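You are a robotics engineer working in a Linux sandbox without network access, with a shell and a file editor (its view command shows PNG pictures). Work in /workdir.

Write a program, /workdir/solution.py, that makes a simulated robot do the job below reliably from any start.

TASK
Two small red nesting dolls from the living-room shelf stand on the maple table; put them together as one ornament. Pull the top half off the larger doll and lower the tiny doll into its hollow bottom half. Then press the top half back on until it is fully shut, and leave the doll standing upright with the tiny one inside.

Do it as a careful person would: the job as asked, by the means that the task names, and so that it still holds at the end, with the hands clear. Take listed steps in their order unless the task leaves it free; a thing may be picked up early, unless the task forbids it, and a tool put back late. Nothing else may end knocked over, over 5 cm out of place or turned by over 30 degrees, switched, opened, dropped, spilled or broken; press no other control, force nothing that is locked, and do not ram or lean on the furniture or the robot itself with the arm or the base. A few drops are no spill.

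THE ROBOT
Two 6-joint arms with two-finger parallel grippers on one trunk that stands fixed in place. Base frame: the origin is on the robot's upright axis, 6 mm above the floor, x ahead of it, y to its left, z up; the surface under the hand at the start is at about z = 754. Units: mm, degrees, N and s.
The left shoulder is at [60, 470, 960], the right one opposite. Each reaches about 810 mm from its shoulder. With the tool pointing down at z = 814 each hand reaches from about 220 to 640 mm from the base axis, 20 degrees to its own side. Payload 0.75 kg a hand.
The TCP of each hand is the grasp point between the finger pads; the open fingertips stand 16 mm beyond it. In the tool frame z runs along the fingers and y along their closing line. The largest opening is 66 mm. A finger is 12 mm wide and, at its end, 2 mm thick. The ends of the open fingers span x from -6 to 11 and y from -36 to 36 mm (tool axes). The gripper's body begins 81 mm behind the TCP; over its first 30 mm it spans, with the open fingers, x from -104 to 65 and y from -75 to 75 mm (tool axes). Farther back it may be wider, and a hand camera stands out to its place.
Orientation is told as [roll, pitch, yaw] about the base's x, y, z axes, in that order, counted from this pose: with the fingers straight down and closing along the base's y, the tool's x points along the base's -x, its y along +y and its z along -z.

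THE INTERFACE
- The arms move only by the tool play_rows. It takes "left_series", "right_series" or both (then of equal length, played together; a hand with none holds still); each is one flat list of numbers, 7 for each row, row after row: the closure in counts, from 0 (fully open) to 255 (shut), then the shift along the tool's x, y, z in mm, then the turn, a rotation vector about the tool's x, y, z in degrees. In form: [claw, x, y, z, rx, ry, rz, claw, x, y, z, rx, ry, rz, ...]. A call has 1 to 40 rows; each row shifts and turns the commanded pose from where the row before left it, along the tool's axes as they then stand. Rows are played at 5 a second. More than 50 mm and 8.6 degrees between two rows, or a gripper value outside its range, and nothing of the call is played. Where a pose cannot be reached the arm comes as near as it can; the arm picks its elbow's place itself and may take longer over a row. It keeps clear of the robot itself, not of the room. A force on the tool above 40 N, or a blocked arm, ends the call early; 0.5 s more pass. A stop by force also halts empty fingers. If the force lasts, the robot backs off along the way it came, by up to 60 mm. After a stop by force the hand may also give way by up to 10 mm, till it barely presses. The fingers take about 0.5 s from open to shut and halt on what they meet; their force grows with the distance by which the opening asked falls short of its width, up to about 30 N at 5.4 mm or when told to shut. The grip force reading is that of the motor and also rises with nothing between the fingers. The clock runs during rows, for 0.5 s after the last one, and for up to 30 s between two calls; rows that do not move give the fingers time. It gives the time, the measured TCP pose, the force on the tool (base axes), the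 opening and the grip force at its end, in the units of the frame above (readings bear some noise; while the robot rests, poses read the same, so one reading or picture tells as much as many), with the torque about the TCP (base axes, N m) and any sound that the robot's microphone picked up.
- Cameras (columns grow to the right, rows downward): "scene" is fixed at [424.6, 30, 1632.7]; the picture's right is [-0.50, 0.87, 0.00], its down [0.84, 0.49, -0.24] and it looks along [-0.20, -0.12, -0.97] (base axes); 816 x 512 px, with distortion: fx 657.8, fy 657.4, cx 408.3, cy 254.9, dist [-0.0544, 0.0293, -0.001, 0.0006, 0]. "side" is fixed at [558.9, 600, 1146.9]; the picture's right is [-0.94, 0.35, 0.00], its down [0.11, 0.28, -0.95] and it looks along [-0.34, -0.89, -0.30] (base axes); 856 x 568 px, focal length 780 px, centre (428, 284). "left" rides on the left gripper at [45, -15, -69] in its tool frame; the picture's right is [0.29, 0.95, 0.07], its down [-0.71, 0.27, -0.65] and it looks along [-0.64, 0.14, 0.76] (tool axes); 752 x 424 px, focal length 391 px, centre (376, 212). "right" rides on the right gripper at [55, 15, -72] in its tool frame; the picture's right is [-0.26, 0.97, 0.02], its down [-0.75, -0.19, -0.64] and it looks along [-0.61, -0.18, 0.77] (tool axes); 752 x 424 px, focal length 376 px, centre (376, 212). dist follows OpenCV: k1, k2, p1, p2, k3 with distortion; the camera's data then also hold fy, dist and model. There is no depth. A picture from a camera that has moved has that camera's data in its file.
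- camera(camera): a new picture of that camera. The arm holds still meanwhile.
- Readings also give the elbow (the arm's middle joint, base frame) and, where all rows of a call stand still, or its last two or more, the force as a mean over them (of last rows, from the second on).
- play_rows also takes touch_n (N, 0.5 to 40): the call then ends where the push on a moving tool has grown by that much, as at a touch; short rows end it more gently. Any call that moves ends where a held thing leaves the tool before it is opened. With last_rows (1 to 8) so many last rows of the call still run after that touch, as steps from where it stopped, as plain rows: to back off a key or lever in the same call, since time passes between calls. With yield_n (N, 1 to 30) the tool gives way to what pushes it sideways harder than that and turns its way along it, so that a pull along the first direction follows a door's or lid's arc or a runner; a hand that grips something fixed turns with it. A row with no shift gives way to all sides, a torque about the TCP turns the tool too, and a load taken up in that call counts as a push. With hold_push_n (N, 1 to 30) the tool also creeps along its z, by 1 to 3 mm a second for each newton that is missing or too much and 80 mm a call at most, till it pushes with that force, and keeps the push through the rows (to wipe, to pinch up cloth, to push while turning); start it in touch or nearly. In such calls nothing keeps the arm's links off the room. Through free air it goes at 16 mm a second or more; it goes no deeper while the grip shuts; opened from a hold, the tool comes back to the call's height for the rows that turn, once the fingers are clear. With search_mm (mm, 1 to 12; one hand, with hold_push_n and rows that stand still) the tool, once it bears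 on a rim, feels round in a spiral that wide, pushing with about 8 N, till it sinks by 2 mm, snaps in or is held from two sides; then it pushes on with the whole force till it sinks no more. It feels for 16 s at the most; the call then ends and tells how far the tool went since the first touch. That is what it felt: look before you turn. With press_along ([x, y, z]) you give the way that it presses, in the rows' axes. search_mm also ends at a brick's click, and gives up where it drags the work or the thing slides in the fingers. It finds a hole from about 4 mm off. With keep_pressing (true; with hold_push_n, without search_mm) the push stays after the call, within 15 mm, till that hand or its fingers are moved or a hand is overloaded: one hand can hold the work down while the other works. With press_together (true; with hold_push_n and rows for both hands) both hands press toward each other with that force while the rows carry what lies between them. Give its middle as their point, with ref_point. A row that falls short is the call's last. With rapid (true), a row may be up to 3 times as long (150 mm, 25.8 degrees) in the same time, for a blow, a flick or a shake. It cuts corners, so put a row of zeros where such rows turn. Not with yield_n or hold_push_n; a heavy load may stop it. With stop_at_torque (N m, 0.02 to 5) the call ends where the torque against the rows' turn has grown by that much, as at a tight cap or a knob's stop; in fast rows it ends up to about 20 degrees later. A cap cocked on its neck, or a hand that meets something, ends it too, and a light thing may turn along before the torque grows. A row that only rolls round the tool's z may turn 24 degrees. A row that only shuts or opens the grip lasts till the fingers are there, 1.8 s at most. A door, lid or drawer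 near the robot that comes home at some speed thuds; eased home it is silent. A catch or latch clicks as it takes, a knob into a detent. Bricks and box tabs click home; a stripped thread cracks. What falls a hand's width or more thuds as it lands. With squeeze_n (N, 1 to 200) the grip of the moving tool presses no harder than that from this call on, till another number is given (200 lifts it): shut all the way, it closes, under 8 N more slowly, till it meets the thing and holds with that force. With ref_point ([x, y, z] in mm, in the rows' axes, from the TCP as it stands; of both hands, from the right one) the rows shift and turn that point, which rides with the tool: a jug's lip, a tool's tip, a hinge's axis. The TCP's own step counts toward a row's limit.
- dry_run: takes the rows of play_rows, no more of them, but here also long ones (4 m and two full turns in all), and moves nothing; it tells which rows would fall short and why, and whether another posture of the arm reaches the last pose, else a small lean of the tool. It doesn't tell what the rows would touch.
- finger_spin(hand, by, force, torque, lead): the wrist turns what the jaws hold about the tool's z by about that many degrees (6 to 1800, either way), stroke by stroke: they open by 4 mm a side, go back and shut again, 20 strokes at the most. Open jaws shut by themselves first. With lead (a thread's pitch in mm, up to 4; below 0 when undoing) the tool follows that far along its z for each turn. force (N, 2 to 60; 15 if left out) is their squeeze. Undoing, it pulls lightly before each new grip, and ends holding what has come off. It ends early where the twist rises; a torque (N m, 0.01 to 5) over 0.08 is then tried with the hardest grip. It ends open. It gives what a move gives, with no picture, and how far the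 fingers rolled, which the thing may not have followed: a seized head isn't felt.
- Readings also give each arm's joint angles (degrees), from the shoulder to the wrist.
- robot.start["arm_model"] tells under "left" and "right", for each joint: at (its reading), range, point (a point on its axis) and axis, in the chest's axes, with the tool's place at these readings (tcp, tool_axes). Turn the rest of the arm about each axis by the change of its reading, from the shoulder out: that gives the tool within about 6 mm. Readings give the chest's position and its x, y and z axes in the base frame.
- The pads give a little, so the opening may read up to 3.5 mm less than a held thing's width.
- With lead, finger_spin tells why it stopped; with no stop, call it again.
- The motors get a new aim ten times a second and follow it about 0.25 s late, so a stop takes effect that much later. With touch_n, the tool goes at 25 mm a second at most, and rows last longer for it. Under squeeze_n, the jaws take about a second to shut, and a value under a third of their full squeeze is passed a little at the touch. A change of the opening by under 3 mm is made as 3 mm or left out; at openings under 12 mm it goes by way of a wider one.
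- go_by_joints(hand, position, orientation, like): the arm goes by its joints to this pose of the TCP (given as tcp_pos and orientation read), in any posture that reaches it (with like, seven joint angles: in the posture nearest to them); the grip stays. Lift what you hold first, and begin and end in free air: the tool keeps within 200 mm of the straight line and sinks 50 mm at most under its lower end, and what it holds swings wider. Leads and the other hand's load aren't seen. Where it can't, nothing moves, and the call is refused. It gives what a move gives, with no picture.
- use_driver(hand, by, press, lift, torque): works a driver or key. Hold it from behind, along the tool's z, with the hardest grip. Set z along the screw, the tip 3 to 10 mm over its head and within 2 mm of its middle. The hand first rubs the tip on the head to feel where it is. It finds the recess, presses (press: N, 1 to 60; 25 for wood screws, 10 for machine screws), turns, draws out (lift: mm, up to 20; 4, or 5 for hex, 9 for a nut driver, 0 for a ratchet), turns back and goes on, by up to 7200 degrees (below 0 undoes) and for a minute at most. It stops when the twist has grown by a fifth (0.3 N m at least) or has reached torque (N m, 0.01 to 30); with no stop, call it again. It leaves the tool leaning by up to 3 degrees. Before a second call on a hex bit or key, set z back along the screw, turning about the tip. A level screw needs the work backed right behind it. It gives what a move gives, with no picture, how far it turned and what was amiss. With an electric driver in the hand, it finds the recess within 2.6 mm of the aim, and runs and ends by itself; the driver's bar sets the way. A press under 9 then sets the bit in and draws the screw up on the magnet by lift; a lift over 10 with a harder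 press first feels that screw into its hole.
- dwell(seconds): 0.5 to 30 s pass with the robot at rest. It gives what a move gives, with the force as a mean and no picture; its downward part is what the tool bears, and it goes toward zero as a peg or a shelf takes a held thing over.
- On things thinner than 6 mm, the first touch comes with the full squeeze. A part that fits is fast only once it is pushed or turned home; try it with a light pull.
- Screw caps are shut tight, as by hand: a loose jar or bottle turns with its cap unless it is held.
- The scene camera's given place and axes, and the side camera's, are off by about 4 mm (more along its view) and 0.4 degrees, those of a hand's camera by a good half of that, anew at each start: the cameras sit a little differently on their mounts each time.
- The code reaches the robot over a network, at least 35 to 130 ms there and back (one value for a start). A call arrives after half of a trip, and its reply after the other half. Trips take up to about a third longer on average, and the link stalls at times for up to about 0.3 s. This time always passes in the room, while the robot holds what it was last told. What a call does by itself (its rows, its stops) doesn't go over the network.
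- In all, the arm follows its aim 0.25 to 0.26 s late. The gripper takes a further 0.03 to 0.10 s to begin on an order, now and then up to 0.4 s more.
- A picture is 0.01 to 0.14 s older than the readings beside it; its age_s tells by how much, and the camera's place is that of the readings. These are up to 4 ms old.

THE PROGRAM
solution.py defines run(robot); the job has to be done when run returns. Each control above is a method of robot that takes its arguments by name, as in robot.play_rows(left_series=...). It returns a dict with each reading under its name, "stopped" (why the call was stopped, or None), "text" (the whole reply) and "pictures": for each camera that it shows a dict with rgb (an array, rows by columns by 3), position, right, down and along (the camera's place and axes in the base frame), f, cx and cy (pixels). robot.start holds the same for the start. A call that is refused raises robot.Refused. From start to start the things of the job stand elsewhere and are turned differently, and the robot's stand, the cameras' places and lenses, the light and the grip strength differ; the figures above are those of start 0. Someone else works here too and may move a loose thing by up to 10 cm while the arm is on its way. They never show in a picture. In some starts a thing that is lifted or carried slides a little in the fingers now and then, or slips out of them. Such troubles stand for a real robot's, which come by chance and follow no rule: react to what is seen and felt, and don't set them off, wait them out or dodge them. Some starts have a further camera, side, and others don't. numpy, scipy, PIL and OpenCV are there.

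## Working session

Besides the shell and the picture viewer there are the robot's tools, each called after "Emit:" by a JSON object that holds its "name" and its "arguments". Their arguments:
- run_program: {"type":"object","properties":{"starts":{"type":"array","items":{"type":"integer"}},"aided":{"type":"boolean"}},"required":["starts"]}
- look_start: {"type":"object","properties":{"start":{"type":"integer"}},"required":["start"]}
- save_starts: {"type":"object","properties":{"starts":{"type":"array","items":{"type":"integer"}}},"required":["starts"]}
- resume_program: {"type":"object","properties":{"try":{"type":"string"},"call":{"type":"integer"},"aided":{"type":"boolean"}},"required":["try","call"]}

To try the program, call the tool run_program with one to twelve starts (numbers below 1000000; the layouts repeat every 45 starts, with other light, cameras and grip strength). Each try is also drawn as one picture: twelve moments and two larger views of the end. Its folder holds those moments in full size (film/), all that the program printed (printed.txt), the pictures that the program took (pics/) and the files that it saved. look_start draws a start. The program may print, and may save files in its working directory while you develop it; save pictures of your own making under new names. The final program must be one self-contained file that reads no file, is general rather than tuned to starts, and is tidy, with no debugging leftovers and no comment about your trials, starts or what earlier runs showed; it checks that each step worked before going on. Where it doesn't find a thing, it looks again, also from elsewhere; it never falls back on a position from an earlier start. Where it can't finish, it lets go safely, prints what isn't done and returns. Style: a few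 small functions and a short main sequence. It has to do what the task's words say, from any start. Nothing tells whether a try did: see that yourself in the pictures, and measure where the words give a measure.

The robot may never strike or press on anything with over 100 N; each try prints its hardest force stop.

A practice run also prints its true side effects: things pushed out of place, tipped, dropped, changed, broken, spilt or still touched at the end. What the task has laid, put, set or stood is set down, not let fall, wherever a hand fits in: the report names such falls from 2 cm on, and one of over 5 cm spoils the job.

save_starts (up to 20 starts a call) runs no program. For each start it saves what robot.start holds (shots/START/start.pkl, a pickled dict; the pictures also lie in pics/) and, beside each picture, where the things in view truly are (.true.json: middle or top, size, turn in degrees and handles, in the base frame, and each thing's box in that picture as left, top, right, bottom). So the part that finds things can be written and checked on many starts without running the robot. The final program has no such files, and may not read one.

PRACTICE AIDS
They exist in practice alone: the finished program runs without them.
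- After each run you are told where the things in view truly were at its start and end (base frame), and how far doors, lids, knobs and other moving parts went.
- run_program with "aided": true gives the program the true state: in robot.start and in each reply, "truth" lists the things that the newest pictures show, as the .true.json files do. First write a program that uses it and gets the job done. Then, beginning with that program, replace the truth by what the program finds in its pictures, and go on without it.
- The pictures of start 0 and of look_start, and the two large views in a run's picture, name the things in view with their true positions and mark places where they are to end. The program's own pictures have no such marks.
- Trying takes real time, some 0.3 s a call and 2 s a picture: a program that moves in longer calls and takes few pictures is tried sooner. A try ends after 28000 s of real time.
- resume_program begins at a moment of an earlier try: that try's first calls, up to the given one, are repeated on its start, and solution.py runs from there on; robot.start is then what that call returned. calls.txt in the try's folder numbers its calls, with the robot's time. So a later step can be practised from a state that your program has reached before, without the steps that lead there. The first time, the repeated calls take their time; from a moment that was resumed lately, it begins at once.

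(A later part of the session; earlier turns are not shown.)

View /workdir/pics/m.png

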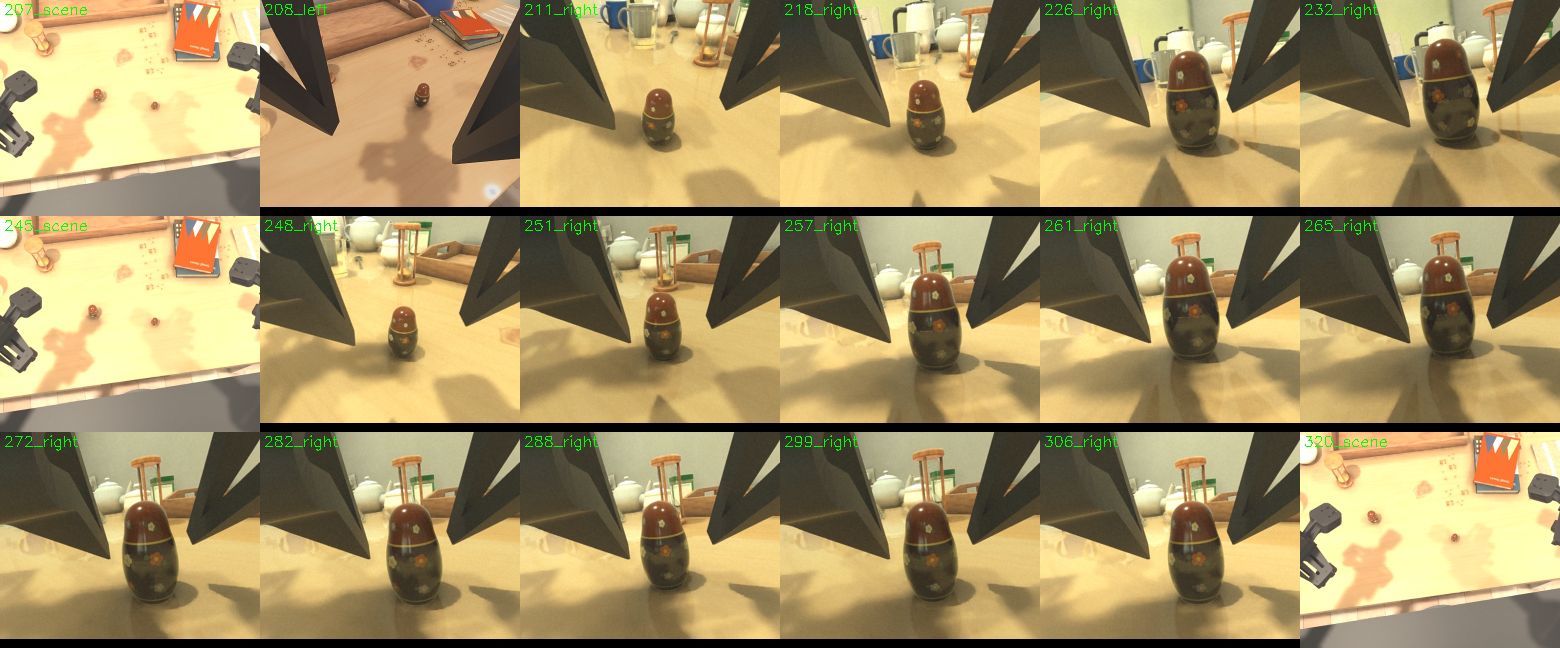

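Emit:
{"name": "save_starts", "arguments": {"starts": [2000,2001,2002,2003,2004,2005,2006,2007,2008,2009,2010,2011,2012,2013,2014,2015,2016,2017,2018,2019]}}

```text
shots/2000: start.pkl, pics/000_scene.true.json, pics/000_right.true.json, pics/000_left.true.json, pics/000_side.true.json
shots/2001: start.pkl, pics/000_scene.true.json, pics/000_right.true.json, pics/000_left.true.json, pics/000_side.true.json
shots/2002: start.pkl, pics/000_scene.true.json, pics/000_right.true.json, pics/000_left.true.json, pics/000_side.true.json
shots/2003: start.pkl, pics/000_scene.true.json, pics/000_right.true.json, pics/000_left.true.json, pics/000_side.true.json
shots/2004: start.pkl, pics/000_scene.true.json, pics/000_right.true.json, pics/000_left.true.json, pics/000_side.true.json
shots/2005: start.pkl, pics/000_scene.true.json, pics/000_right.true.json, pics/000_left.true.json, pics/000_side.true.json
shots/2006: start.pkl, pics/000_scene.true.json, pics/000_right.true.json, pics/000_left.true.json, pics/000_side.true.json
shots/2007: start.pkl, pics/000_scene.true.json, pics/000_right.true.json, pics/000_left.true.json, pics/000_side.true.json
shots/2008: start.pkl, pics/000_scene.true.json, pics/000_right.true.json, pics/000_left.true.json, pics/000_side.true.json
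shots/2009: start.pkl, pics/000_scene.true.json, pics/000_right.true.json, pics/000_left.true.json, pics/000_side.true.json
shots/2010: start.pkl, pics/000_scene.true.json, pics/000_right.true.json, pics/000_left.true.json, pics/000_side.true.json
shots/2011: start.pkl, pics/000_scene.true.json, pics/000_right.true.json, pics/000_left.true.json, pics/000_side.true.json
shots/2012: start.pkl, pics/000_scene.true.json, pics/000_right.true.json, pics/000_left.true.json, pics/000_side.true.json
shots/2013: start.pkl, pics/000_scene.true.json, pics/000_right.true.json, pics/000_left.true.json, pics/000_side.true.json
shots/2014: start.pkl, pics/000_scene.true.json, pics/000_right.true.json, pics/000_left.true.json, pics/000_side.true.json
shots/2015: start.pkl, pics/000_scene.true.json, pics/000_right.true.json, pics/000_left.true.json, pics/000_side.true.json
shots/2016: start.pkl, pics/000_scene.true.json, pics/000_right.true.json, pics/000_left.true.json, pics/000_side.true.json
shots/2017: start.pkl, pics/000_scene.true.json, pics/000_right.true.json, pics/000_left.true.json, pics/000_side.true.json
shots/2018: start.pkl, pics/000_scene.true.json, pics/000_right.true.json, pics/000_left.true.json, pics/000_side.true.json
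shots/2019: start.pkl, pics/000_scene.true.json, pics/000_right.true.json, pics/000_left.true.json, pics/000_side.true.json
```

```bash
cd /workdir && md5sum solution.py && wc -l solution.py src/*.py && diff -r src src_094 && echo same; cat mk.sh; cat ed.py; ls
```

```text
8e01ed798c8caebe56818cf499177480  solution.py
  1407 solution.py
    54 src/1_head.py
   238 src/2_vis.py
   252 src/3_arm.py
   122 src/4_plan.py
   756 src/5_job.py
    55 src/dbg.py
  2884 total
same
#!/bin/bash
# mk.sh: development build; mk.sh final: the tidy file alone
cd /workdir
if [ "$1" = final ]; then cat src/[1-5]_*.py | grep -v '# DEBUG' > solution.py; else cat src/[1-5]_*.py $1 src/dbg.py > solution.py; fi
python3 -m py_compile solution.py && wc -l solution.py
def sub(f,a,b):
    f='/workdir/src/'+{1:'1_head',2:'2_vis',3:'3_arm',4:'4_plan',5:'5_job',6:'dbg'}[f]+'.py'
    s=open(f).read(); assert s.count(a)==1,(f,a,s.count(a)); open(f,'w').write(s.replace(a,b))
def swap(f,name,new):
    """replace a whole def"""
    import re
    f='/workdir/src/'+{1:'1_head',2:'2_vis',3:'3_arm',4:'4_plan',5:'5_job',6:'dbg'}[f]+'.py'
    L=open(f).read().split('\n'); I=[i for i,l in enumerate(L) if re.match(r' *def %s\(' % name,l)]; assert len(I)==1,(name,I)
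    i=I[0]; ind=len(L[i])-len(L[i].lstrip()); j=i+1
    while j<len(L) and (not L[j].strip() or len(L[j])-len(L[j].lstrip())>ind): j+=1
    while not L[j-1].strip(): j-=1
    L[i:j+(not new)]=new.strip('\n').split('\n') if new else []; open(f,'w').write('\n'.join(L))
L
P
__pycache__
an.py
b_make.py
b_run.py
base.py
bench.pkl
bench_out.pkl
br.py
crop.py
e.py
e_common.py
e_pull.py
ed.py
ev.py
fing.py
kin.py
lg.py
lst.py
mk.sh
mont.py
mp.py
ov.py
ovc.py
p1.py
pics
plot.py
probe.py
prof.py
prof2.py
q.py
rect.py
runs
sc.py
shots
show.py
solution.py
src
src_040
src_054
src_061
src_075
src_079
src_084
src_089
src_092
src_094
start0
t_b.py
t_cal.py
t_cal2.py
t_clear.py
t_cov.py
t_crack.py
t_crop.py
t_cup.py
t_cup2.py
t_f.py
t_f2.py
t_face.py
t_far.py
t_fell.py
t_gs.py
t_h.py
t_h2.py
t_head.py
t_heads.py
t_lie.py
t_ly.py
t_mv.py
t_near.py
t_o2.py
t_o3.py
t_obs.py
t_off.py
t_path.py
t_plan.py
t_pry.py
t_rim.py
t_rise.py
t_same.py
t_sc.py
t_seam.py
t_search.py
t_top.py
th.py
tr.py
vis.py
vis_old.py
x_ab.py
x_alone.py
x_deaf.py
x_dry.py
x_face.py
x_grip.py
x_lift.py
x_pop.py
x_pry.py
x_pull.py
x_tip.py
zz.py
```

```bash
cd /workdir && cat src/1_head.py src/2_vis.py
```

```text
"""Nests the tiny doll in the larger one.

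One hand, the holder, keeps the larger doll's bottom half (the cup) still. The other, the worker,
pulls the top off, stands it aside, lowers the tiny doll into the cup and presses the top back on.
Where only one arm reaches the dolls, the worker does all of this alone. The arms' readings are too
coarse for the job, so each step is guided and checked by fitting the dolls' shape to pictures.
Units: mm, degrees and N.
"""
from collections import namedtuple
from contextlib import suppress
from itertools import product

import cv2
import numpy as np
from numpy.linalg import norm
from scipy.interpolate import PchipInterpolator
from scipy.ndimage import binary_fill_holes, map_coordinates
from scipy.optimize import linear_sum_assignment
from scipy.spatial.transform import Rotation

UP = np.array([0.0, 0.0, 1.0])
FLAT = np.array([1.0, 1.0, 0.0])
LEVEL = np.eye(3)


class Trouble(Exception):
    """A step did not work."""


def unit(v):
    return v / norm(v, axis=-1, keepdims=True)


def cheapest(options):
    return min(options, key=lambda option: option[0])


def turn(axes, degrees):
    return Rotation.from_euler(axes, degrees, degrees=True).as_matrix()


def azimuth(R):
    """Where the z axis points to, seen from above."""
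    return np.degrees(np.arctan2(R[1, 2], R[0, 2]))


def rotvec(R):
    return Rotation.from_matrix(R).as_rotvec(degrees=True)


def matrix(vector):
    return Rotation.from_rotvec(vector, degrees=True).as_matrix()


# ---------------------------------------------------------------- seeing

# The dolls' profile, in parts of their height.
HEIGHTS = np.r_[np.linspace(0, 0.95, 20), 0.98, 0.995, 1]
RADII = np.array([.21, .2264, .2415, .2562, .2698, .2796, .2848, .287, .2862, .2826, .2768, .269,
                  .257, .2418, .229, .2199, .2121, .2008, .1797, .1356, .0863, .043, 0])
ARC = np.r_[0, np.cumsum(np.hypot(np.diff(HEIGHTS), np.diff(RADII)))]
PROFILE = PchipInterpolator(ARC, np.c_[RADII, HEIGHTS])
BELLY, SEAM, LIP, GOLD_BANDS = 2 * RADII.max(), 0.451, 0.053, (0.064, 0.633)
MOUTH_RADIUS, MOUTH_HEIGHT = 0.222, 0.51
CIRCLE = np.array([[np.cos(a), np.sin(a), 0] for a in np.arange(0, 2 * np.pi, 0.09)])

# A part's size against the larger doll, its stretch of the profile, and its tilt when it lies.
Part = namedtuple("Part", "name scale low high lying")
DOLL, TINY = Part("larger doll", 1, 0, 1, 92), Part("tiny doll", 0.654, 0, 1, 98)
TOP, CUP = Part("top half", 1, SEAM, 1, 106), Part("bottom half", 1, 0, SEAM, 80)

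# How well a part matches a picture (0 to 1), the middle of its base and its axes.
Fit = namedtuple("Fit", "score p R")

# Corners of a fully open finger as the hand's camera sees it (tool axes).
FINGER = np.array([[-13.6, 36.8, -20.3], [-0.55, 33.2, 16], [9.05, 33.2, 16], [9.05, 35.8, 16],
                   [16.5, 51.4, -20.3]])


def flanks(eye, part):
    """Points and normals where the line of sight grazes a part of unit size."""
    ends = np.interp([part.low + 0.02, part.high - 0.002], HEIGHTS, ARC)
    arc = np.linspace(*ends, int(60 * (part.high - part.low)))
    (r, z), (dr, dz) = PROFILE(arc).T, unit(PROFILE(arc, 1)).T
    graze = (r * dz - (z - eye[2]) * dr) / (dz * norm(eye[:2]))
    r, z, dr, dz, graze = np.tile(np.array([r, z, dr, dz, graze])[:, abs(graze) < 1], 2)
    a = np.arctan2(eye[1], eye[0]) + np.arccos(graze) * np.repeat([1, -1], len(r) // 2)
    return np.c_[r * np.cos(a), r * np.sin(a), z], np.c_[dz * np.cos(a), dz * np.sin(a), -dr]


def ring(eye, z, side, radius=None):
    """Points and normals of a ring round a part: its near side (1), its far side (-1) or all (0).

    The normals of a side point toward the part's base, and those of a whole ring outward."""
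    arc = np.interp(z, HEIGHTS, ARC)
    points, (dr, dz) = (radius or PROFILE(arc)[0]) * CIRCLE + z * UP, unit(PROFILE(arc, 1))
    shown = side * ((dz * CIRCLE - dr * UP) * unit(eye - points)).sum(1) >= 0.1 * abs(side)
    return points[shown], (side or 1) * unit(np.cross(points - eye, np.cross(UP, CIRCLE)))[shown]


def outline(eye, part, size, p, R):
    """Points of a part's visible edges and bands, their normals, and which lie on a band."""
    size = size * part.scale
    eye = R.T @ (eye - p) / size + part.low * UP
    beneath = eye[2] < (0.15 if part == TOP else 0)
    edges = [flanks(eye, part), ring(eye, part.low, -1 if beneath else 1)]
    if part == TOP and beneath:
        edges.append(ring(eye, SEAM, 1))
    if part == CUP:
        points, normals = ring(eye, SEAM, 1)
        edges.append((points, -normals))
        if eye[2] > 1:
            edges.append(ring(eye, MOUTH_HEIGHT, 0, MOUTH_RADIUS))
    bands = [ring(eye, z, 1) for z in GOLD_BANDS if part.low < z < part.high]
    points, normals = map(np.vstack, zip(*edges, *bands))
    on_band = np.arange(len(points)) >= sum(len(edge) for edge, _ in edges)
    return (points - part.low * UP) * size @ R.T + p, normals @ R.T, on_band


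def raised(fit, height):
    return fit._replace(p=fit.p + height * fit.R[:, 2])


def stands(R):
    return R[2, 2] > 0.7


def best(fits):
    return max(fits, key=lambda fit: fit.score)


def robust_solve(J, miss, window, stiffness, prior=0):
    """Least squares for J x = miss that discounts outliers and leans toward a prior."""
    x = np.zeros(J.shape[1])
    for spread in window / np.array([2, 3, 4]):
        weighted = J.T * (miss <= window) / (1 + ((miss - J @ x) / spread) ** 2)
        x = np.linalg.solve(weighted @ J + np.diag(stiffness), weighted @ miss + stiffness * prior)
    return x


def cut_out(image, pixels):
    """A smoothed patch of an image; what lies beyond the image's edge is filled with its median."""
    patch = map_coordinates(image, pixels, order=1, cval=np.nan)
    return cv2.medianBlur(np.nan_to_num(patch, nan=np.nanmedian(patch)), 5)


class View:
    """A picture with its camera. A doll is darker or redder than whatever lies behind it."""

    def __init__(self, picture, shift=0):
        self.eye = np.array(picture["position"]) + shift
        self.axes = np.array([picture[k] for k in ("right", "down", "along")])
        self.f = picture["f"]
        self.lens = (np.array([[self.f, 0, picture["cx"] - 0.5],
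                               [0, picture.get("fy", self.f), picture["cy"] - 0.5], [0, 0, 1]]),
                     np.float64(picture.get("dist", [0] * 5)))
        r, g, _ = cv2.split(cv2.GaussianBlur(np.float32(picture["rgb"]), (0, 0), 0.8))
        self.light, self.red = np.maximum(1.3 * g - 0.3 * r, -5), r - g
        self.redness = np.log((r + 15) / (g + 15))
        self.tone = cv2.GaussianBlur(np.log(g + 15) - 1.5 * self.redness, (0, 0), 2)
        self.free = np.ones(r.shape, np.uint8)

    def project(self, points):
        local = (np.atleast_2d(points) - self.eye) @ self.axes.T
        return cv2.projectPoints(local, np.zeros(3), np.zeros(3), *self.lens)[0][:, 0]

    def at_height(self, pixel, z):
        ray = np.r_[cv2.undistortPoints(np.float64([[pixel]]), *self.lens)[0, 0], 1] @ self.axes
        return self.eye + ray * (z - self.eye[2]) / min(ray[2], -0.01)

    def hide(self, corners):
        polygon = [cv2.convexHull(self.project(corners).round().astype(np.int32))]
        cv2.fillPoly(self.free, polygon, 0)
        cv2.polylines(self.free, polygon, True, 0, 11)

    def slide(self, points, normals, band, window):
        """The shift across the view, within so many pixels, that best lays an outline on edges."""
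        at = self.project(points)
        n = unit(self.project(points + 0.1 * normals) - at)
        at, n = np.r_[at - 2 * n * band[:, None], (at + 2 * n)[band]], np.r_[n, -n[band]]
        pad = 2 * window + 2
        slope = np.array(np.gradient(self.tone)[::-1])
        slope *= self.free / (np.hypot(*slope) + 0.04)
        slope = np.pad(slope, [(0, 0), (pad, pad), (pad, pad)])
        near = ((at > -window) & (at < np.array(self.free.shape[::-1]) + window)).all(1)
        votes = np.zeros((2 * window + 1,) * 2, np.float32)
        for (x, y), (a, b) in zip(at[near].round().astype(int) + pad, n[near].tolist()):
            patch = slope[:, y - window:y + window + 1, x - window:x + window + 1]
            votes += a * patch[0] + b * patch[1]
        pixels = np.array(cv2.minMaxLoc(votes)[3]) - window
        return pixels @ self.axes[:2] * ((points.mean(0) - self.eye) @ self.axes[2]) / self.f

    def edges(self, points, normals, band, window):
        """For each point: pixels to its edge, pixels per mm of shift, and whether it is in view."""
        at = self.project(points)
        n = unit(self.project(points + 0.1 * normals) - at)
        steps = np.arange(-window - 3, window + 3.01, 0.25)
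        probes = np.moveaxis(at[:, None] + steps[:, None] * n[:, None], 2, 0)[::-1]
        light, red = (map_coordinates(m, probes, order=1, mode="nearest")
                      for m in (self.light, self.red))
        free = map_coordinates(self.free, probes, order=0)[:, 12:-12] > 0
        ridge = light[:, 12:-12] - np.maximum(light[:, 24:], light[:, :-24])
        darker, redder = light[:, 16:-8] - light[:, 8:-16], red[:, 8:-16] - red[:, 16:-8]
        step = np.max([darker, -darker / 2, redder], axis=0)
        strength = np.where(band[:, None], 1.5 * ridge, step) * free
        peaks = strength * (strength >= np.maximum(cv2.dilate(strength, np.ones((1, 9))), 5))
        merit = peaks / (peaks + 10) * (2 - (steps[12:-12] / window) ** 2)
        seen = free[:, free.shape[1] // 2]
        miss = np.where(seen & peaks.any(1), steps[12:-12][merit.argmax(1)], 1e3)
        J = np.stack([10 * ((self.project(points + 0.1 * d) - at) * n).sum(1) for d in LEVEL], 1)
        return miss, J, seen

    def refine(self, part, size, p, R, windows=(9, 6, 4, 3, 2, 3)):
        """Settles a part's pose on the nearby edges."""
        expected, stiffness = R, np.repeat([0.01, 0.9, 0.9 if stands(R) else 0.02], [3, 2, 1])
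        for window in windows:
            points, normals, band = outline(self.eye, part, size, p, R)
            if len(points) < 10 or (p - self.eye) @ self.axes[2] < 30:
                return Fit(0, p, R)
            miss, J, seen = self.edges(points, normals, band, window)
            J = np.c_[J, np.radians(np.cross(points - p, J))]
            x = robust_solve(J, miss, window, stiffness, np.r_[0, 0, 0, rotvec(expected @ R.T)])
            p, R = p + x[:3], matrix(x[3:]) @ R
        return Fit((abs(miss) < 1.1).sum() / max(seen.sum(), min(0.6 * len(seen), 75)), p, R)

    def fit(self, part, size, p, R, doubt, rise=np.inf):
        """The best pose of a part within about `doubt` mm of p, and within `rise` of its height."""
        half = R[:, 2] * size * part.scale * (part.high - part.low) / 2
        sight, fits = p + half - self.eye, [Fit(0, p, R), self.refine(part, size, p, R)]
        depths = int(doubt / norm(sight) / 0.06) + 1
        for k in range(-depths, depths + 1):
            guess = p + sight * (1.06 ** k - 1)
            for window in (int(doubt * self.f / norm(sight)), 8):
                guess = guess + self.slide(*outline(self.eye, part, size, guess, R), window)
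            fits.append(self.refine(part, size, guess, R))

        def plausible(fit):
            return norm(fit.p - p) < 1.5 * doubt + 5 and abs(fit.p - p)[2] < rise

        # The bands and their reflections can hold a fit a little too high or too low.
        fit = best(filter(plausible, fits))
        fits = [self.refine(part, size, raised(fit, by).p, R) for by in (-3, 3)]
        return best(filter(plausible, [fit] + fits))

    def redness_at(self, points):
        return map_coordinates(self.redness, self.project(points).T[::-1], order=1)

    def shows_head(self, place):
        """Whether a place is clearly redder than what is round it."""
        inner, outer = (self.redness_at(place + r * CIRCLE @ self.axes).mean() for r in (3, 14))
        print("   head %.2f" % (inner - outer))  # DEBUG
        return inner > outer + 0.09

    def clutter(self, place):
        """A cost that grows as the table round a place is less evenly coloured."""
        patch = [place + (x, y, 0) for x, y in product(range(-25, 26, 5), repeat=2)]
        return min((self.redness_at(patch).std() / 0.08) ** 2, 3)

    def books(self, z):
        """Discs (x, y, radius) that cover the large red things at about that height."""
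        red = np.uint8(self.redness > np.median(self.redness[self.light > self.light.mean()]) + 0.3)
        for operation in (cv2.MORPH_CLOSE, cv2.MORPH_OPEN):
            red = cv2.morphologyEx(red, operation, np.ones((31, 31), np.uint8))
        places = [self.at_height(12 * pixel[::-1], z) for pixel in np.argwhere(red[::12, ::12])]
        return np.reshape([(x, y, 12) for x, y, _ in places], (-1, 3))

    def heads(self, z):
        """Place and diameter of each small, dark red spot at about that height, roundest first."""
        blurred = cv2.GaussianBlur(self.redness, (0, 0), 3.5)
        excess = cv2.morphologyEx(blurred, cv2.MORPH_TOPHAT, np.ones((61, 61), np.uint8))
        peaks = (blurred == cv2.dilate(blurred, np.ones((15, 15), np.uint8))) & (excess > 0.1)
        grid, found = np.mgrid[-30:31, -30:31], []
        r = np.hypot(*grid)
        for peak in np.argwhere(peaks & (self.free > 0)):
            scale = self.f / ((self.at_height(peak[::-1], z) - self.eye) @ self.axes[2])
            pixels = peak[:, None, None] + scale * grid
            redness, light = cut_out(self.redness, pixels), cut_out(self.light, pixels)
            core, border = r < 5, abs(r - 27) < 3
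            redness -= np.median(redness[border])
            contrast, mottle = np.median(redness[core]), np.percentile(abs(redness[border]), 60)
            shade = np.median(light[core]) / max(np.median(light[border]), 1)
            if scale > 0.3 and 0.11 < contrast < 0.62 and mottle < 0.1 and shade < 0.78:
                labels = cv2.connectedComponents(np.uint8(redness > contrast / 2), connectivity=4)[1]
                spot = binary_fill_holes(labels == np.bincount(labels[core])[1:].argmax() + 1)
                diameter = 2 * np.sqrt(spot.sum() / np.pi)
                spread = np.sqrt(8 * grid[:, spot].var(axis=1).sum()) / diameter
                place = self.at_height(pixels[::-1, spot].mean(1), z)
                if 11 < diameter < 33 and spread < 1.4 and all(norm(place - s[1]) > 12 for s in found):
                    found.append((spread + 0.1 * shade, place, diameter))
        return [spot[1:] for spot in sorted(found, key=lambda spot: spot[0])]
```

```bash
cd /workdir && cat src/3_arm.py src/4_plan.py
```

```text
# ---------------------------------------------------------------- moving

FLANGE = np.array([[0, 0, 1.0], [0, 1, 0], [-1, 0, 0]])
UPPER_ARM, FOREARM, HAND = np.array([59.55, 0, 300]), 300.0, 199.75
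SHOULDER_END = 69.8  # the farthest that the upper arm leans out
PAD_GIVE = 0.8  # in a light grip the opening reads so much too small
TIP = np.array([9.0, 0, 16])  # the fingertips' lower corner (tool axes)

# Per joint: the lead that its aim needs against weight and friction, and its N m per degree.
SAG = np.array([0, -0.65, 0.06, -0.1, -0.25, 0])
FRICTION = np.array([0.18, 1.3, 0.38, 0.12, 0.19, 0.15])
STIFFNESS = np.array([3.8, 2.5, 5, 0.5, 4, 1])


def attitude(heading, pitch):
    """Axes of a tool that points along a heading, so far below level, with its camera beneath."""
    return turn("ZY", [heading, pitch]) @ FLANGE


class Link:
    """The robot's controls, with its newest readings and the poses that the hands were told."""

    def __init__(self, robot, listener):
        self.robot, self.listener = robot, listener
        self.reading, self.aims = dict(robot.start), {}

    def call(self, control, **arguments):
        """Works a control. After a stop, a hand's aim is the pose that it has reached."""
        try:
            reply = getattr(self.robot, control)(**arguments)
        except self.robot.Refused as refusal:
            raise Trouble(f"the robot refused: {refusal}")
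        self.reading.update(reply)
        self.listener(str(reply.get("heard")))
        if reply.get("stopped"):
            self.aims = {hand: aim for hand, aim in self.aims.items()
                         if f"{hand}_series" not in arguments and f"{hand} hand" not in reply["stopped"]}
            raise Trouble(reply["stopped"])
        return reply

    def picture(self, camera):
        return self.call("camera", camera=camera)["pictures"][camera]


class Arm:
    """One arm with its gripper and camera, steered joint by joint."""

    def __init__(self, link, name):
        self.link, self.name, self.reading = link, name, link.reading
        self.side = 1 if name == "right" else -1
        self.mirror = np.array([self.side, 1, 1, self.side, 1, self.side])
        self.shoulder = np.array([60, -470.0 * self.side, 960])
        self.part = self.held = None  # what the hand holds, and its fit in the tool's axes
        self.failures = []  # places and headings at which a grip went wrong
        self.obstacles = np.zeros((0, 3))  # discs for the hand to keep clear of
        self.claw, self.sag, self.practice = 0, SAG.copy(), np.zeros(6)
        # How the room appears shifted and tilted to this arm, whose readings are not true.
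        self.bias, self.tilt = np.zeros(3), LEVEL
        self.camera_shift = self.calibrate()

    @property
    def pos(self):
        return np.array(self.reading[self.name + "_tcp_pos"])

    @property
    def axes(self):
        return turn("xyz", self.reading[self.name + "_orientation"]) * [-1, 1, -1]

    @property
    def heading(self):
        return azimuth(self.axes)

    @property
    def aim(self):
        return self.link.aims.get(self.name) or (self.pos, self.axes)

    @property
    def width(self):
        return self.reading[self.name + "_grip_width"]

    @property
    def joints(self):
        return self.ik(self.pos, self.axes, np.delete(self.reading[self.name + "_joint angles"], 2))

    @property
    def load(self):
        """Where the held part is by this arm's readings."""
        return Fit(self.held.score, self.pos + self.axes @ self.held.p, self.axes @ self.held.R)

    @load.setter
    def load(self, fit):
        self.held = Fit(fit.score, self.axes.T @ (fit.p - self.pos), self.axes.T @ fit.R)

    @property
    def tip_height(self):
        """How far the fingertips are above the held part's base."""
        return self.held.R[:, 2] @ (TIP - self.held.p)

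    @property
    def tip_depth(self):
        """How far the fingertips reach beyond the held part's axis."""
        return np.cross(self.held.R[:, 2], TIP - self.held.p)[1]

    def fk(self, q):
        q = q * self.mirror
        upper = turn("ZY", q[:2])
        fore = upper @ turn("Y", q[2] - 90)
        hand = fore @ turn("XYX", q[3:])
        return self.shoulder + upper @ UPPER_ARM + FOREARM * fore[:, 0] + HAND * hand[:, 0], hand @ FLANGE

    def ik(self, p, R, like=None):
        """Joint angles for a pose, or the outstretched arm for one that is too far off."""
        wrist, upper = p - HAND * R[:, 2] - self.shoulder, norm(UPPER_ARM)
        far = min(norm(wrist), upper + FOREARM - 0.1)
        swing, lean, crook = np.degrees(np.arctan2([wrist[1], norm(wrist[:2]), UPPER_ARM[0]],
                                                   [wrist[0], wrist[2], UPPER_ARM[2]]))
        lift = lean - crook - np.degrees(np.arccos((upper**2 + far**2 - FOREARM**2) / (2 * upper * far)))
        elbow = crook + np.degrees(np.arccos((far**2 - upper**2 - FOREARM**2) / (2 * upper * FOREARM)))
        fore = turn("ZY", [swing, lift + elbow - 90])
        hand = Rotation.from_matrix(fore.T @ R @ FLANGE.T).as_euler("XYX", degrees=True)
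        q = np.r_[swing, lift, elbow, hand] * self.mirror
        flipped = np.r_[q[:3], q[3] % 360 - 180, -q[4], q[5] % 360 - 180]
        return flipped if like is not None and norm(flipped - like) < norm(q - like) else q

    def jacobian(self):
        """The TCP's mm per degree of each joint."""
        q = self.joints
        return np.array([self.fk(q + d)[0] - self.fk(q - d)[0] for d in 0.5 * np.eye(6)]).T

    def play(self, poses, **options):
        """Plays one row for each pose, as far as the arm gets."""
        for first in range(0, len(poses), 40):
            (at, axes), rows = self.aim, []
            for p, R in poses[first:first + 40]:
                shift, spin = (axes.T @ (p - at)).round(1), rotvec(axes.T @ R).round(2)
                rows += [self.claw, *shift.tolist(), *spin.tolist()]
                at, axes = at + axes @ shift, axes @ matrix(spin)
            reply = self.link.call("play_rows", **{self.name + "_series": rows}, **options)
            if "out of reach" in reply["text"]:
                self.link.aims[self.name] = None
                return
            self.link.aims[self.name] = at, axes

    def path(self, first, last, count):
        """Poses along a line between two postures. The hand stays level, and pitches down on the
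        way to spare the wrist a flip; where that doesn't help, it turns as its joints do."""
        swing = [self.fk(q) for q in np.linspace(first, last, count + 1)]
        line = np.linspace(swing[0][0], swing[-1][0], count + 1)
        ends = [Rotation.from_matrix(swing[k][1] @ FLANGE.T).as_euler("ZXY", degrees=True) for k in (0, -1)]
        bow = np.outer(np.sin(np.linspace(0, np.pi, count + 1)), (0, 0, 1))
        paths = [(35, list(zip(line, [R for _, R in swing])))]
        for dip in range(0, 50, 10):
            poses = list(zip(line, turn("ZXY", np.linspace(*ends, count + 1) + dip * bow) @ FLANGE))
            jump = abs(np.diff([self.ik(*pose) for pose in poses], axis=0)).max()
            paths.append((max(jump, 10) + 0.3 * dip, poses))
        return cheapest(paths)[1]

    def step(self, change, pace=10, push=0, free=True):
        """Turns the joints by `change`, at `pace` mm a row, bearing down with `push` newtons.

        Moves through free air teach it how far each joint sags."""
        q = self.joints
        lead = self.sag + FRICTION * np.tanh(change / 0.05)
        first = q + lead - push * np.degrees(self.jacobian()[2]) / 1000 / STIFFNESS
        count = int(max(norm(self.fk(q + change)[0] - self.pos) / pace, norm(change) / 6)) + 1
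        postures = np.array([self.ik(*pose) for pose in self.path(first, first + change, count)])
        if count > 4:  # on a long way the shoulder may turn back, and its friction with it
            way = np.tanh(np.gradient(postures[:, 1]) / 0.1)
            postures[:, 1] += self.sag[1] + FRICTION[1] * way - lead[1]
        postures[:, 1] = np.minimum(postures[:, 1], SHOULDER_END)
        poses = [self.fk(posture) for posture in postures]
        self.play(spaced([self.aim] + poses[count == 1:]) + poses[-1:])
        moved, miss = abs(change) > 0.1, q + change - self.joints
        if free and abs(miss).max() < 8:
            self.sag += moved * miss / np.minimum(self.practice + 1, 6)
            self.sag, self.practice = np.clip(self.sag, SAG - 2, SAG + 2), self.practice + moved

    def nudge(self, shift, **options):
        """A small shift that leaves the sticky shoulder joint where it is."""
        weights = np.array([0.5, 0, 0.7, 1, 1, 0])
        J = self.jacobian() * weights
        self.step(weights * (J.T @ np.linalg.solve(J @ J.T + 0.3 * LEVEL, shift)), **options)

    def go(self, p, R, pace=30, **options):
        self.step(self.ik(p, R) - self.joints, pace, **options)

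    def reach(self, p, R, within=0.9):
        """Goes to a pose nearby and corrects until the readings agree."""
        for _ in range(10):
            if norm(p - self.pos) > 5 or norm(rotvec(R.T @ self.axes)) > 2:
                self.go(p, R, 10)
            elif norm(p - self.pos) > within:
                self.nudge(p - self.pos)
        if norm(p - self.pos) > within + 8:
            raise Trouble(f"the {self.name} hand cannot get to {p.round()}")

    def bear(self, push):
        """Stays where it is and bears down with so many newtons."""
        self.step(np.zeros(6), push=push, free=False)

    def open(self, width=66):
        self.claw = int(np.clip((66 - width) / 0.261, 0, 255))
        self.play([self.aim] * 2)

    def shut(self, force):
        self.claw = 255
        self.play([self.aim] * 2, squeeze_n=force)

    def let_go(self, by=14):
        """Opens the fingers a little and backs the hand away."""
        self.open(self.width + by)
        self.part = self.held = None
        for up, pace in ((10, 5), (25, 15)):
            self.go(self.pos - 25 * self.axes[:, 2] + up * UP, self.axes, pace)

    def calibrate(self):
        """The error in the camera's given place (tool axes), from how it sees the open fingers."""
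        view, points, normals = View(self.reading["pictures"][self.name]), [], []
        for side, corner in product((-1, 1), (0, 1, 3)):
            a, b = (FINGER[corner:corner + 2] * [1, side, 1]) @ self.axes.T + self.pos
            points.append(a + np.linspace(0.15, 0.85, 10)[:, None] * (b - a))
            normals.append(side * unit(np.cross(b - a, points[-1] - view.eye)))
        points, normals = np.vstack(points), np.vstack(normals)
        band, fits = np.zeros(len(points), bool), []
        for shift in np.outer((0, -4, 4, -8, 8), view.axes[2]):
            shift += view.slide(points + shift, normals, band, 35)
            for window in (16, 12, 8, 5, 3):
                miss, J, _ = view.edges(points + shift, normals, band, window)
                shift += robust_solve(J, miss, window, np.full(3, 0.05))
            fits.append(Fit((abs(miss) < 1.1).mean(), shift, LEVEL))
        return -self.axes.T @ best(fits).p

    def look(self):
        """A new picture from this hand, with its own fingers masked."""
        view = View(self.link.picture(self.name), self.axes @ self.camera_shift)
        finger = FINGER - [0, 33 - self.width / 2, 0]
        finger[[0, 4]] += [[1], [0.7]] * (finger[[0, 4]] - finger[[1, 3]])
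        for side in (-1, 1):
            view.hide((finger * [1, side, 1]) @ self.axes.T + self.pos)
        return view


def spaced(poses):
    """The poses after the first, with more put in where one row would be too long."""
    filled = []
    for (p0, R0), (p1, R1) in zip(poses, poses[1:]):
        spin = rotvec(R0.T @ R1)
        count = int(max(norm(p1 - p0) / 45, norm(spin) / 8)) + 1
        filled += [(p0 + t * (p1 - p0), R0 @ matrix(t * spin)) for t in np.arange(1, count + 1) / count]
    return filled


# ---------------------------------------------------------------- planning

WORKER_PITCH, HOLDER_PITCH = 44, 36
BODY_FRONT = 255  # the least x for the gripper's body near the table
HEADINGS = range(-120, 121, 5)
# Discs (distance behind the fingertips, radius) that cover a hand, and what of it is as low as
# the dolls when its tips are at the table or at the seam.
WHOLE_HAND = np.array([(0, 26), (30, 42), (75, 72), (115, 60)])
HAND_AT_TABLE = np.array([(0, 26), (30, 40), (50, 46), (100, 24)])
HAND_AT_SEAM = np.array([(0, 22), (25, 26), (60, 14), (100, 18)])
NOTHING = np.zeros((0, 3))
# Where the two arms' reaches overlap.
MEETING_PLACES = list(product((400, 450, 500), (-80, -40, 0, 40, 80)))

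# The worker is alone where the holder cannot get to the place.
Plan = namedtuple("Plan", "cost worker holder place heading holder_heading alone")


def footprint(place, heading, shape):
    return np.c_[place[:2] - shape[:, :1] * turn("z", heading)[:2, 0], shape[:, 1]]


def disc(place, radius):
    return NOTHING if place is None else np.array([[*place[:2], radius]])


def around(place, step, radii):
    """A place, and places on circles round it."""
    return [place] + [place + r * turn("z", angle)[:, 0] for angle in range(0, 360, step) for r in radii]


def crowding(a, b):
    """A cost that grows as two sets of discs come closer than 20 mm."""
    gap = (norm(a[:, None, :2] - b[:, :2], axis=2) - a[:, 2:] - b[:, 2]).min(initial=20)
    return (2 - gap / 10) ** 2


def strain_at(arm, p, R):
    """A cost that grows as a pose nears the arm's limits or the robot's body."""
    far, q = norm(p - HAND * R[:, 2] - arm.shoulder), abs(arm.ik(p, R))
    excess = np.maximum(0, [(far - 550) / 17, (far - 590) / 3, (280 - far) / 15, (25 - q[4]) / 10,
                            (q[4] - 85) / 5, (q[3] - 120) / 10, (q[5] - 150) / 5,
                            (BODY_FRONT - (p - 110 * R[:, 2])[0]) / 8])
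    return excess @ excess


def distrust(arm, place, heading):
    """A cost for each time that such a grip has failed."""
    return 2 * sum(norm(place - where) < 25 and abs(heading - how) < 12 for where, how in arm.failures)


def strain(arm, place, heading, pitch):
    """The cost of a grip at a place; it grows near obstacles, and where such a grip has failed."""
    R = attitude(heading, pitch)
    return (strain_at(arm, place + 20 * UP - R @ TIP, R) + (heading / 100) ** 2
            + distrust(arm, place, heading)
            + crowding(footprint(place, heading, HAND_AT_TABLE), arm.obstacles))


def easiest_heading(worker, place, things, other_hand=NOTHING, liked=None):
    """Cost and heading of the worker's best grip at a place, among things and the other hand."""
    return min((strain(worker, place, heading, WORKER_PITCH)
                + crowding(footprint(place, heading, HAND_AT_TABLE), things)
                + crowding(footprint(place, heading, WHOLE_HAND), other_hand)
                + (0 if liked is None else abs(heading - liked) / 60), heading)
               for heading in HEADINGS)


def plan_at(place, worker, holder, things):
    """The best way for the hands to face each other at a place, their cameras' views crossing."""
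    plans = []
    for heading in HEADINGS:
        cost = strain(worker, place, heading, WORKER_PITCH)
        cost += crowding(footprint(place, heading, HAND_AT_SEAM), things)
        plans.append(Plan(cost + 15, worker, holder, place, heading, heading + 180, True))
        facing = heading - 165 * worker.side
        if facing in HEADINGS:
            cost += strain(holder, place, facing, HOLDER_PITCH)
            cost += crowding(footprint(place, facing, WHOLE_HAND), things)
            plans.append(Plan(cost, worker, holder, place, heading, facing, False))
    return cheapest(plans)


def holder_hand(plan):
    return NOTHING if plan.alone else footprint(plan.place, plan.holder_heading, WHOLE_HAND)


def plan_lying(arms, place, bearing, things):
    """The best grip on a lying part whose head points to that bearing: its cost, the arm, the
    tool's heading against that bearing, and its pitch. Only from the head's side can it stand it up."""
    options = []
    for arm, swing, pitch in product(arms, (0, 180, -20, 20, -160, 160), range(42, 130, 12)):
        R = attitude(bearing + swing, pitch)
        hand = np.c_[place[:2] - np.outer((0, 40), R[:2, 2]), (24, 30)]
        cost = strain_at(arm, place + 25 * UP, R) + crowding(hand, things) + 3 * (swing % 180 > 0)
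        cost += 2 * distrust(arm, place, bearing + swing)
        cost += abs(pitch - 126) / 8 if swing == 0 and pitch > 110 else 8
        options.append((cost, arm, swing, pitch))
    return cheapest(options)


def make_plan(arms, doll, tiny, movable):
    """Who does what, and where: at the doll's own place, unless that is cramped or out of reach."""
    plans, things = [], disc(tiny, 11)
    for place in [doll] + [np.r_[xy, doll[2]] for xy in MEETING_PLACES if movable]:
        for worker, holder in (arms, arms[::-1]):
            fetch = easiest_heading(worker, doll, things)[0]
            cost = 0 if place is doll else 6 + fetch + (norm(place - doll) / 90) ** 2
            if all(cost < plan.cost for plan in plans):
                plan = plan_at(place, worker, holder, things)
                if tiny is not None:
                    cost += easiest_heading(worker, tiny, disc(place, 17), holder_hand(plan))[0]
                plans.append(plan._replace(cost=plan.cost + cost))
    return cheapest(plans)


def plan_in_turn(arms, cup, part, things):
    """Who does what where the worker takes a part before the holder comes to the cup."""
    plans = [plan_at(cup, worker, holder, things) for worker, holder in (arms, arms[::-1])]
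    fetches = [easiest_heading(plan.worker, part, np.r_[things, disc(cup, 17)])[0] for plan in plans]
    return cheapest(plan._replace(cost=plan.cost + fetch) for plan, fetch in zip(plans, fetches))
```

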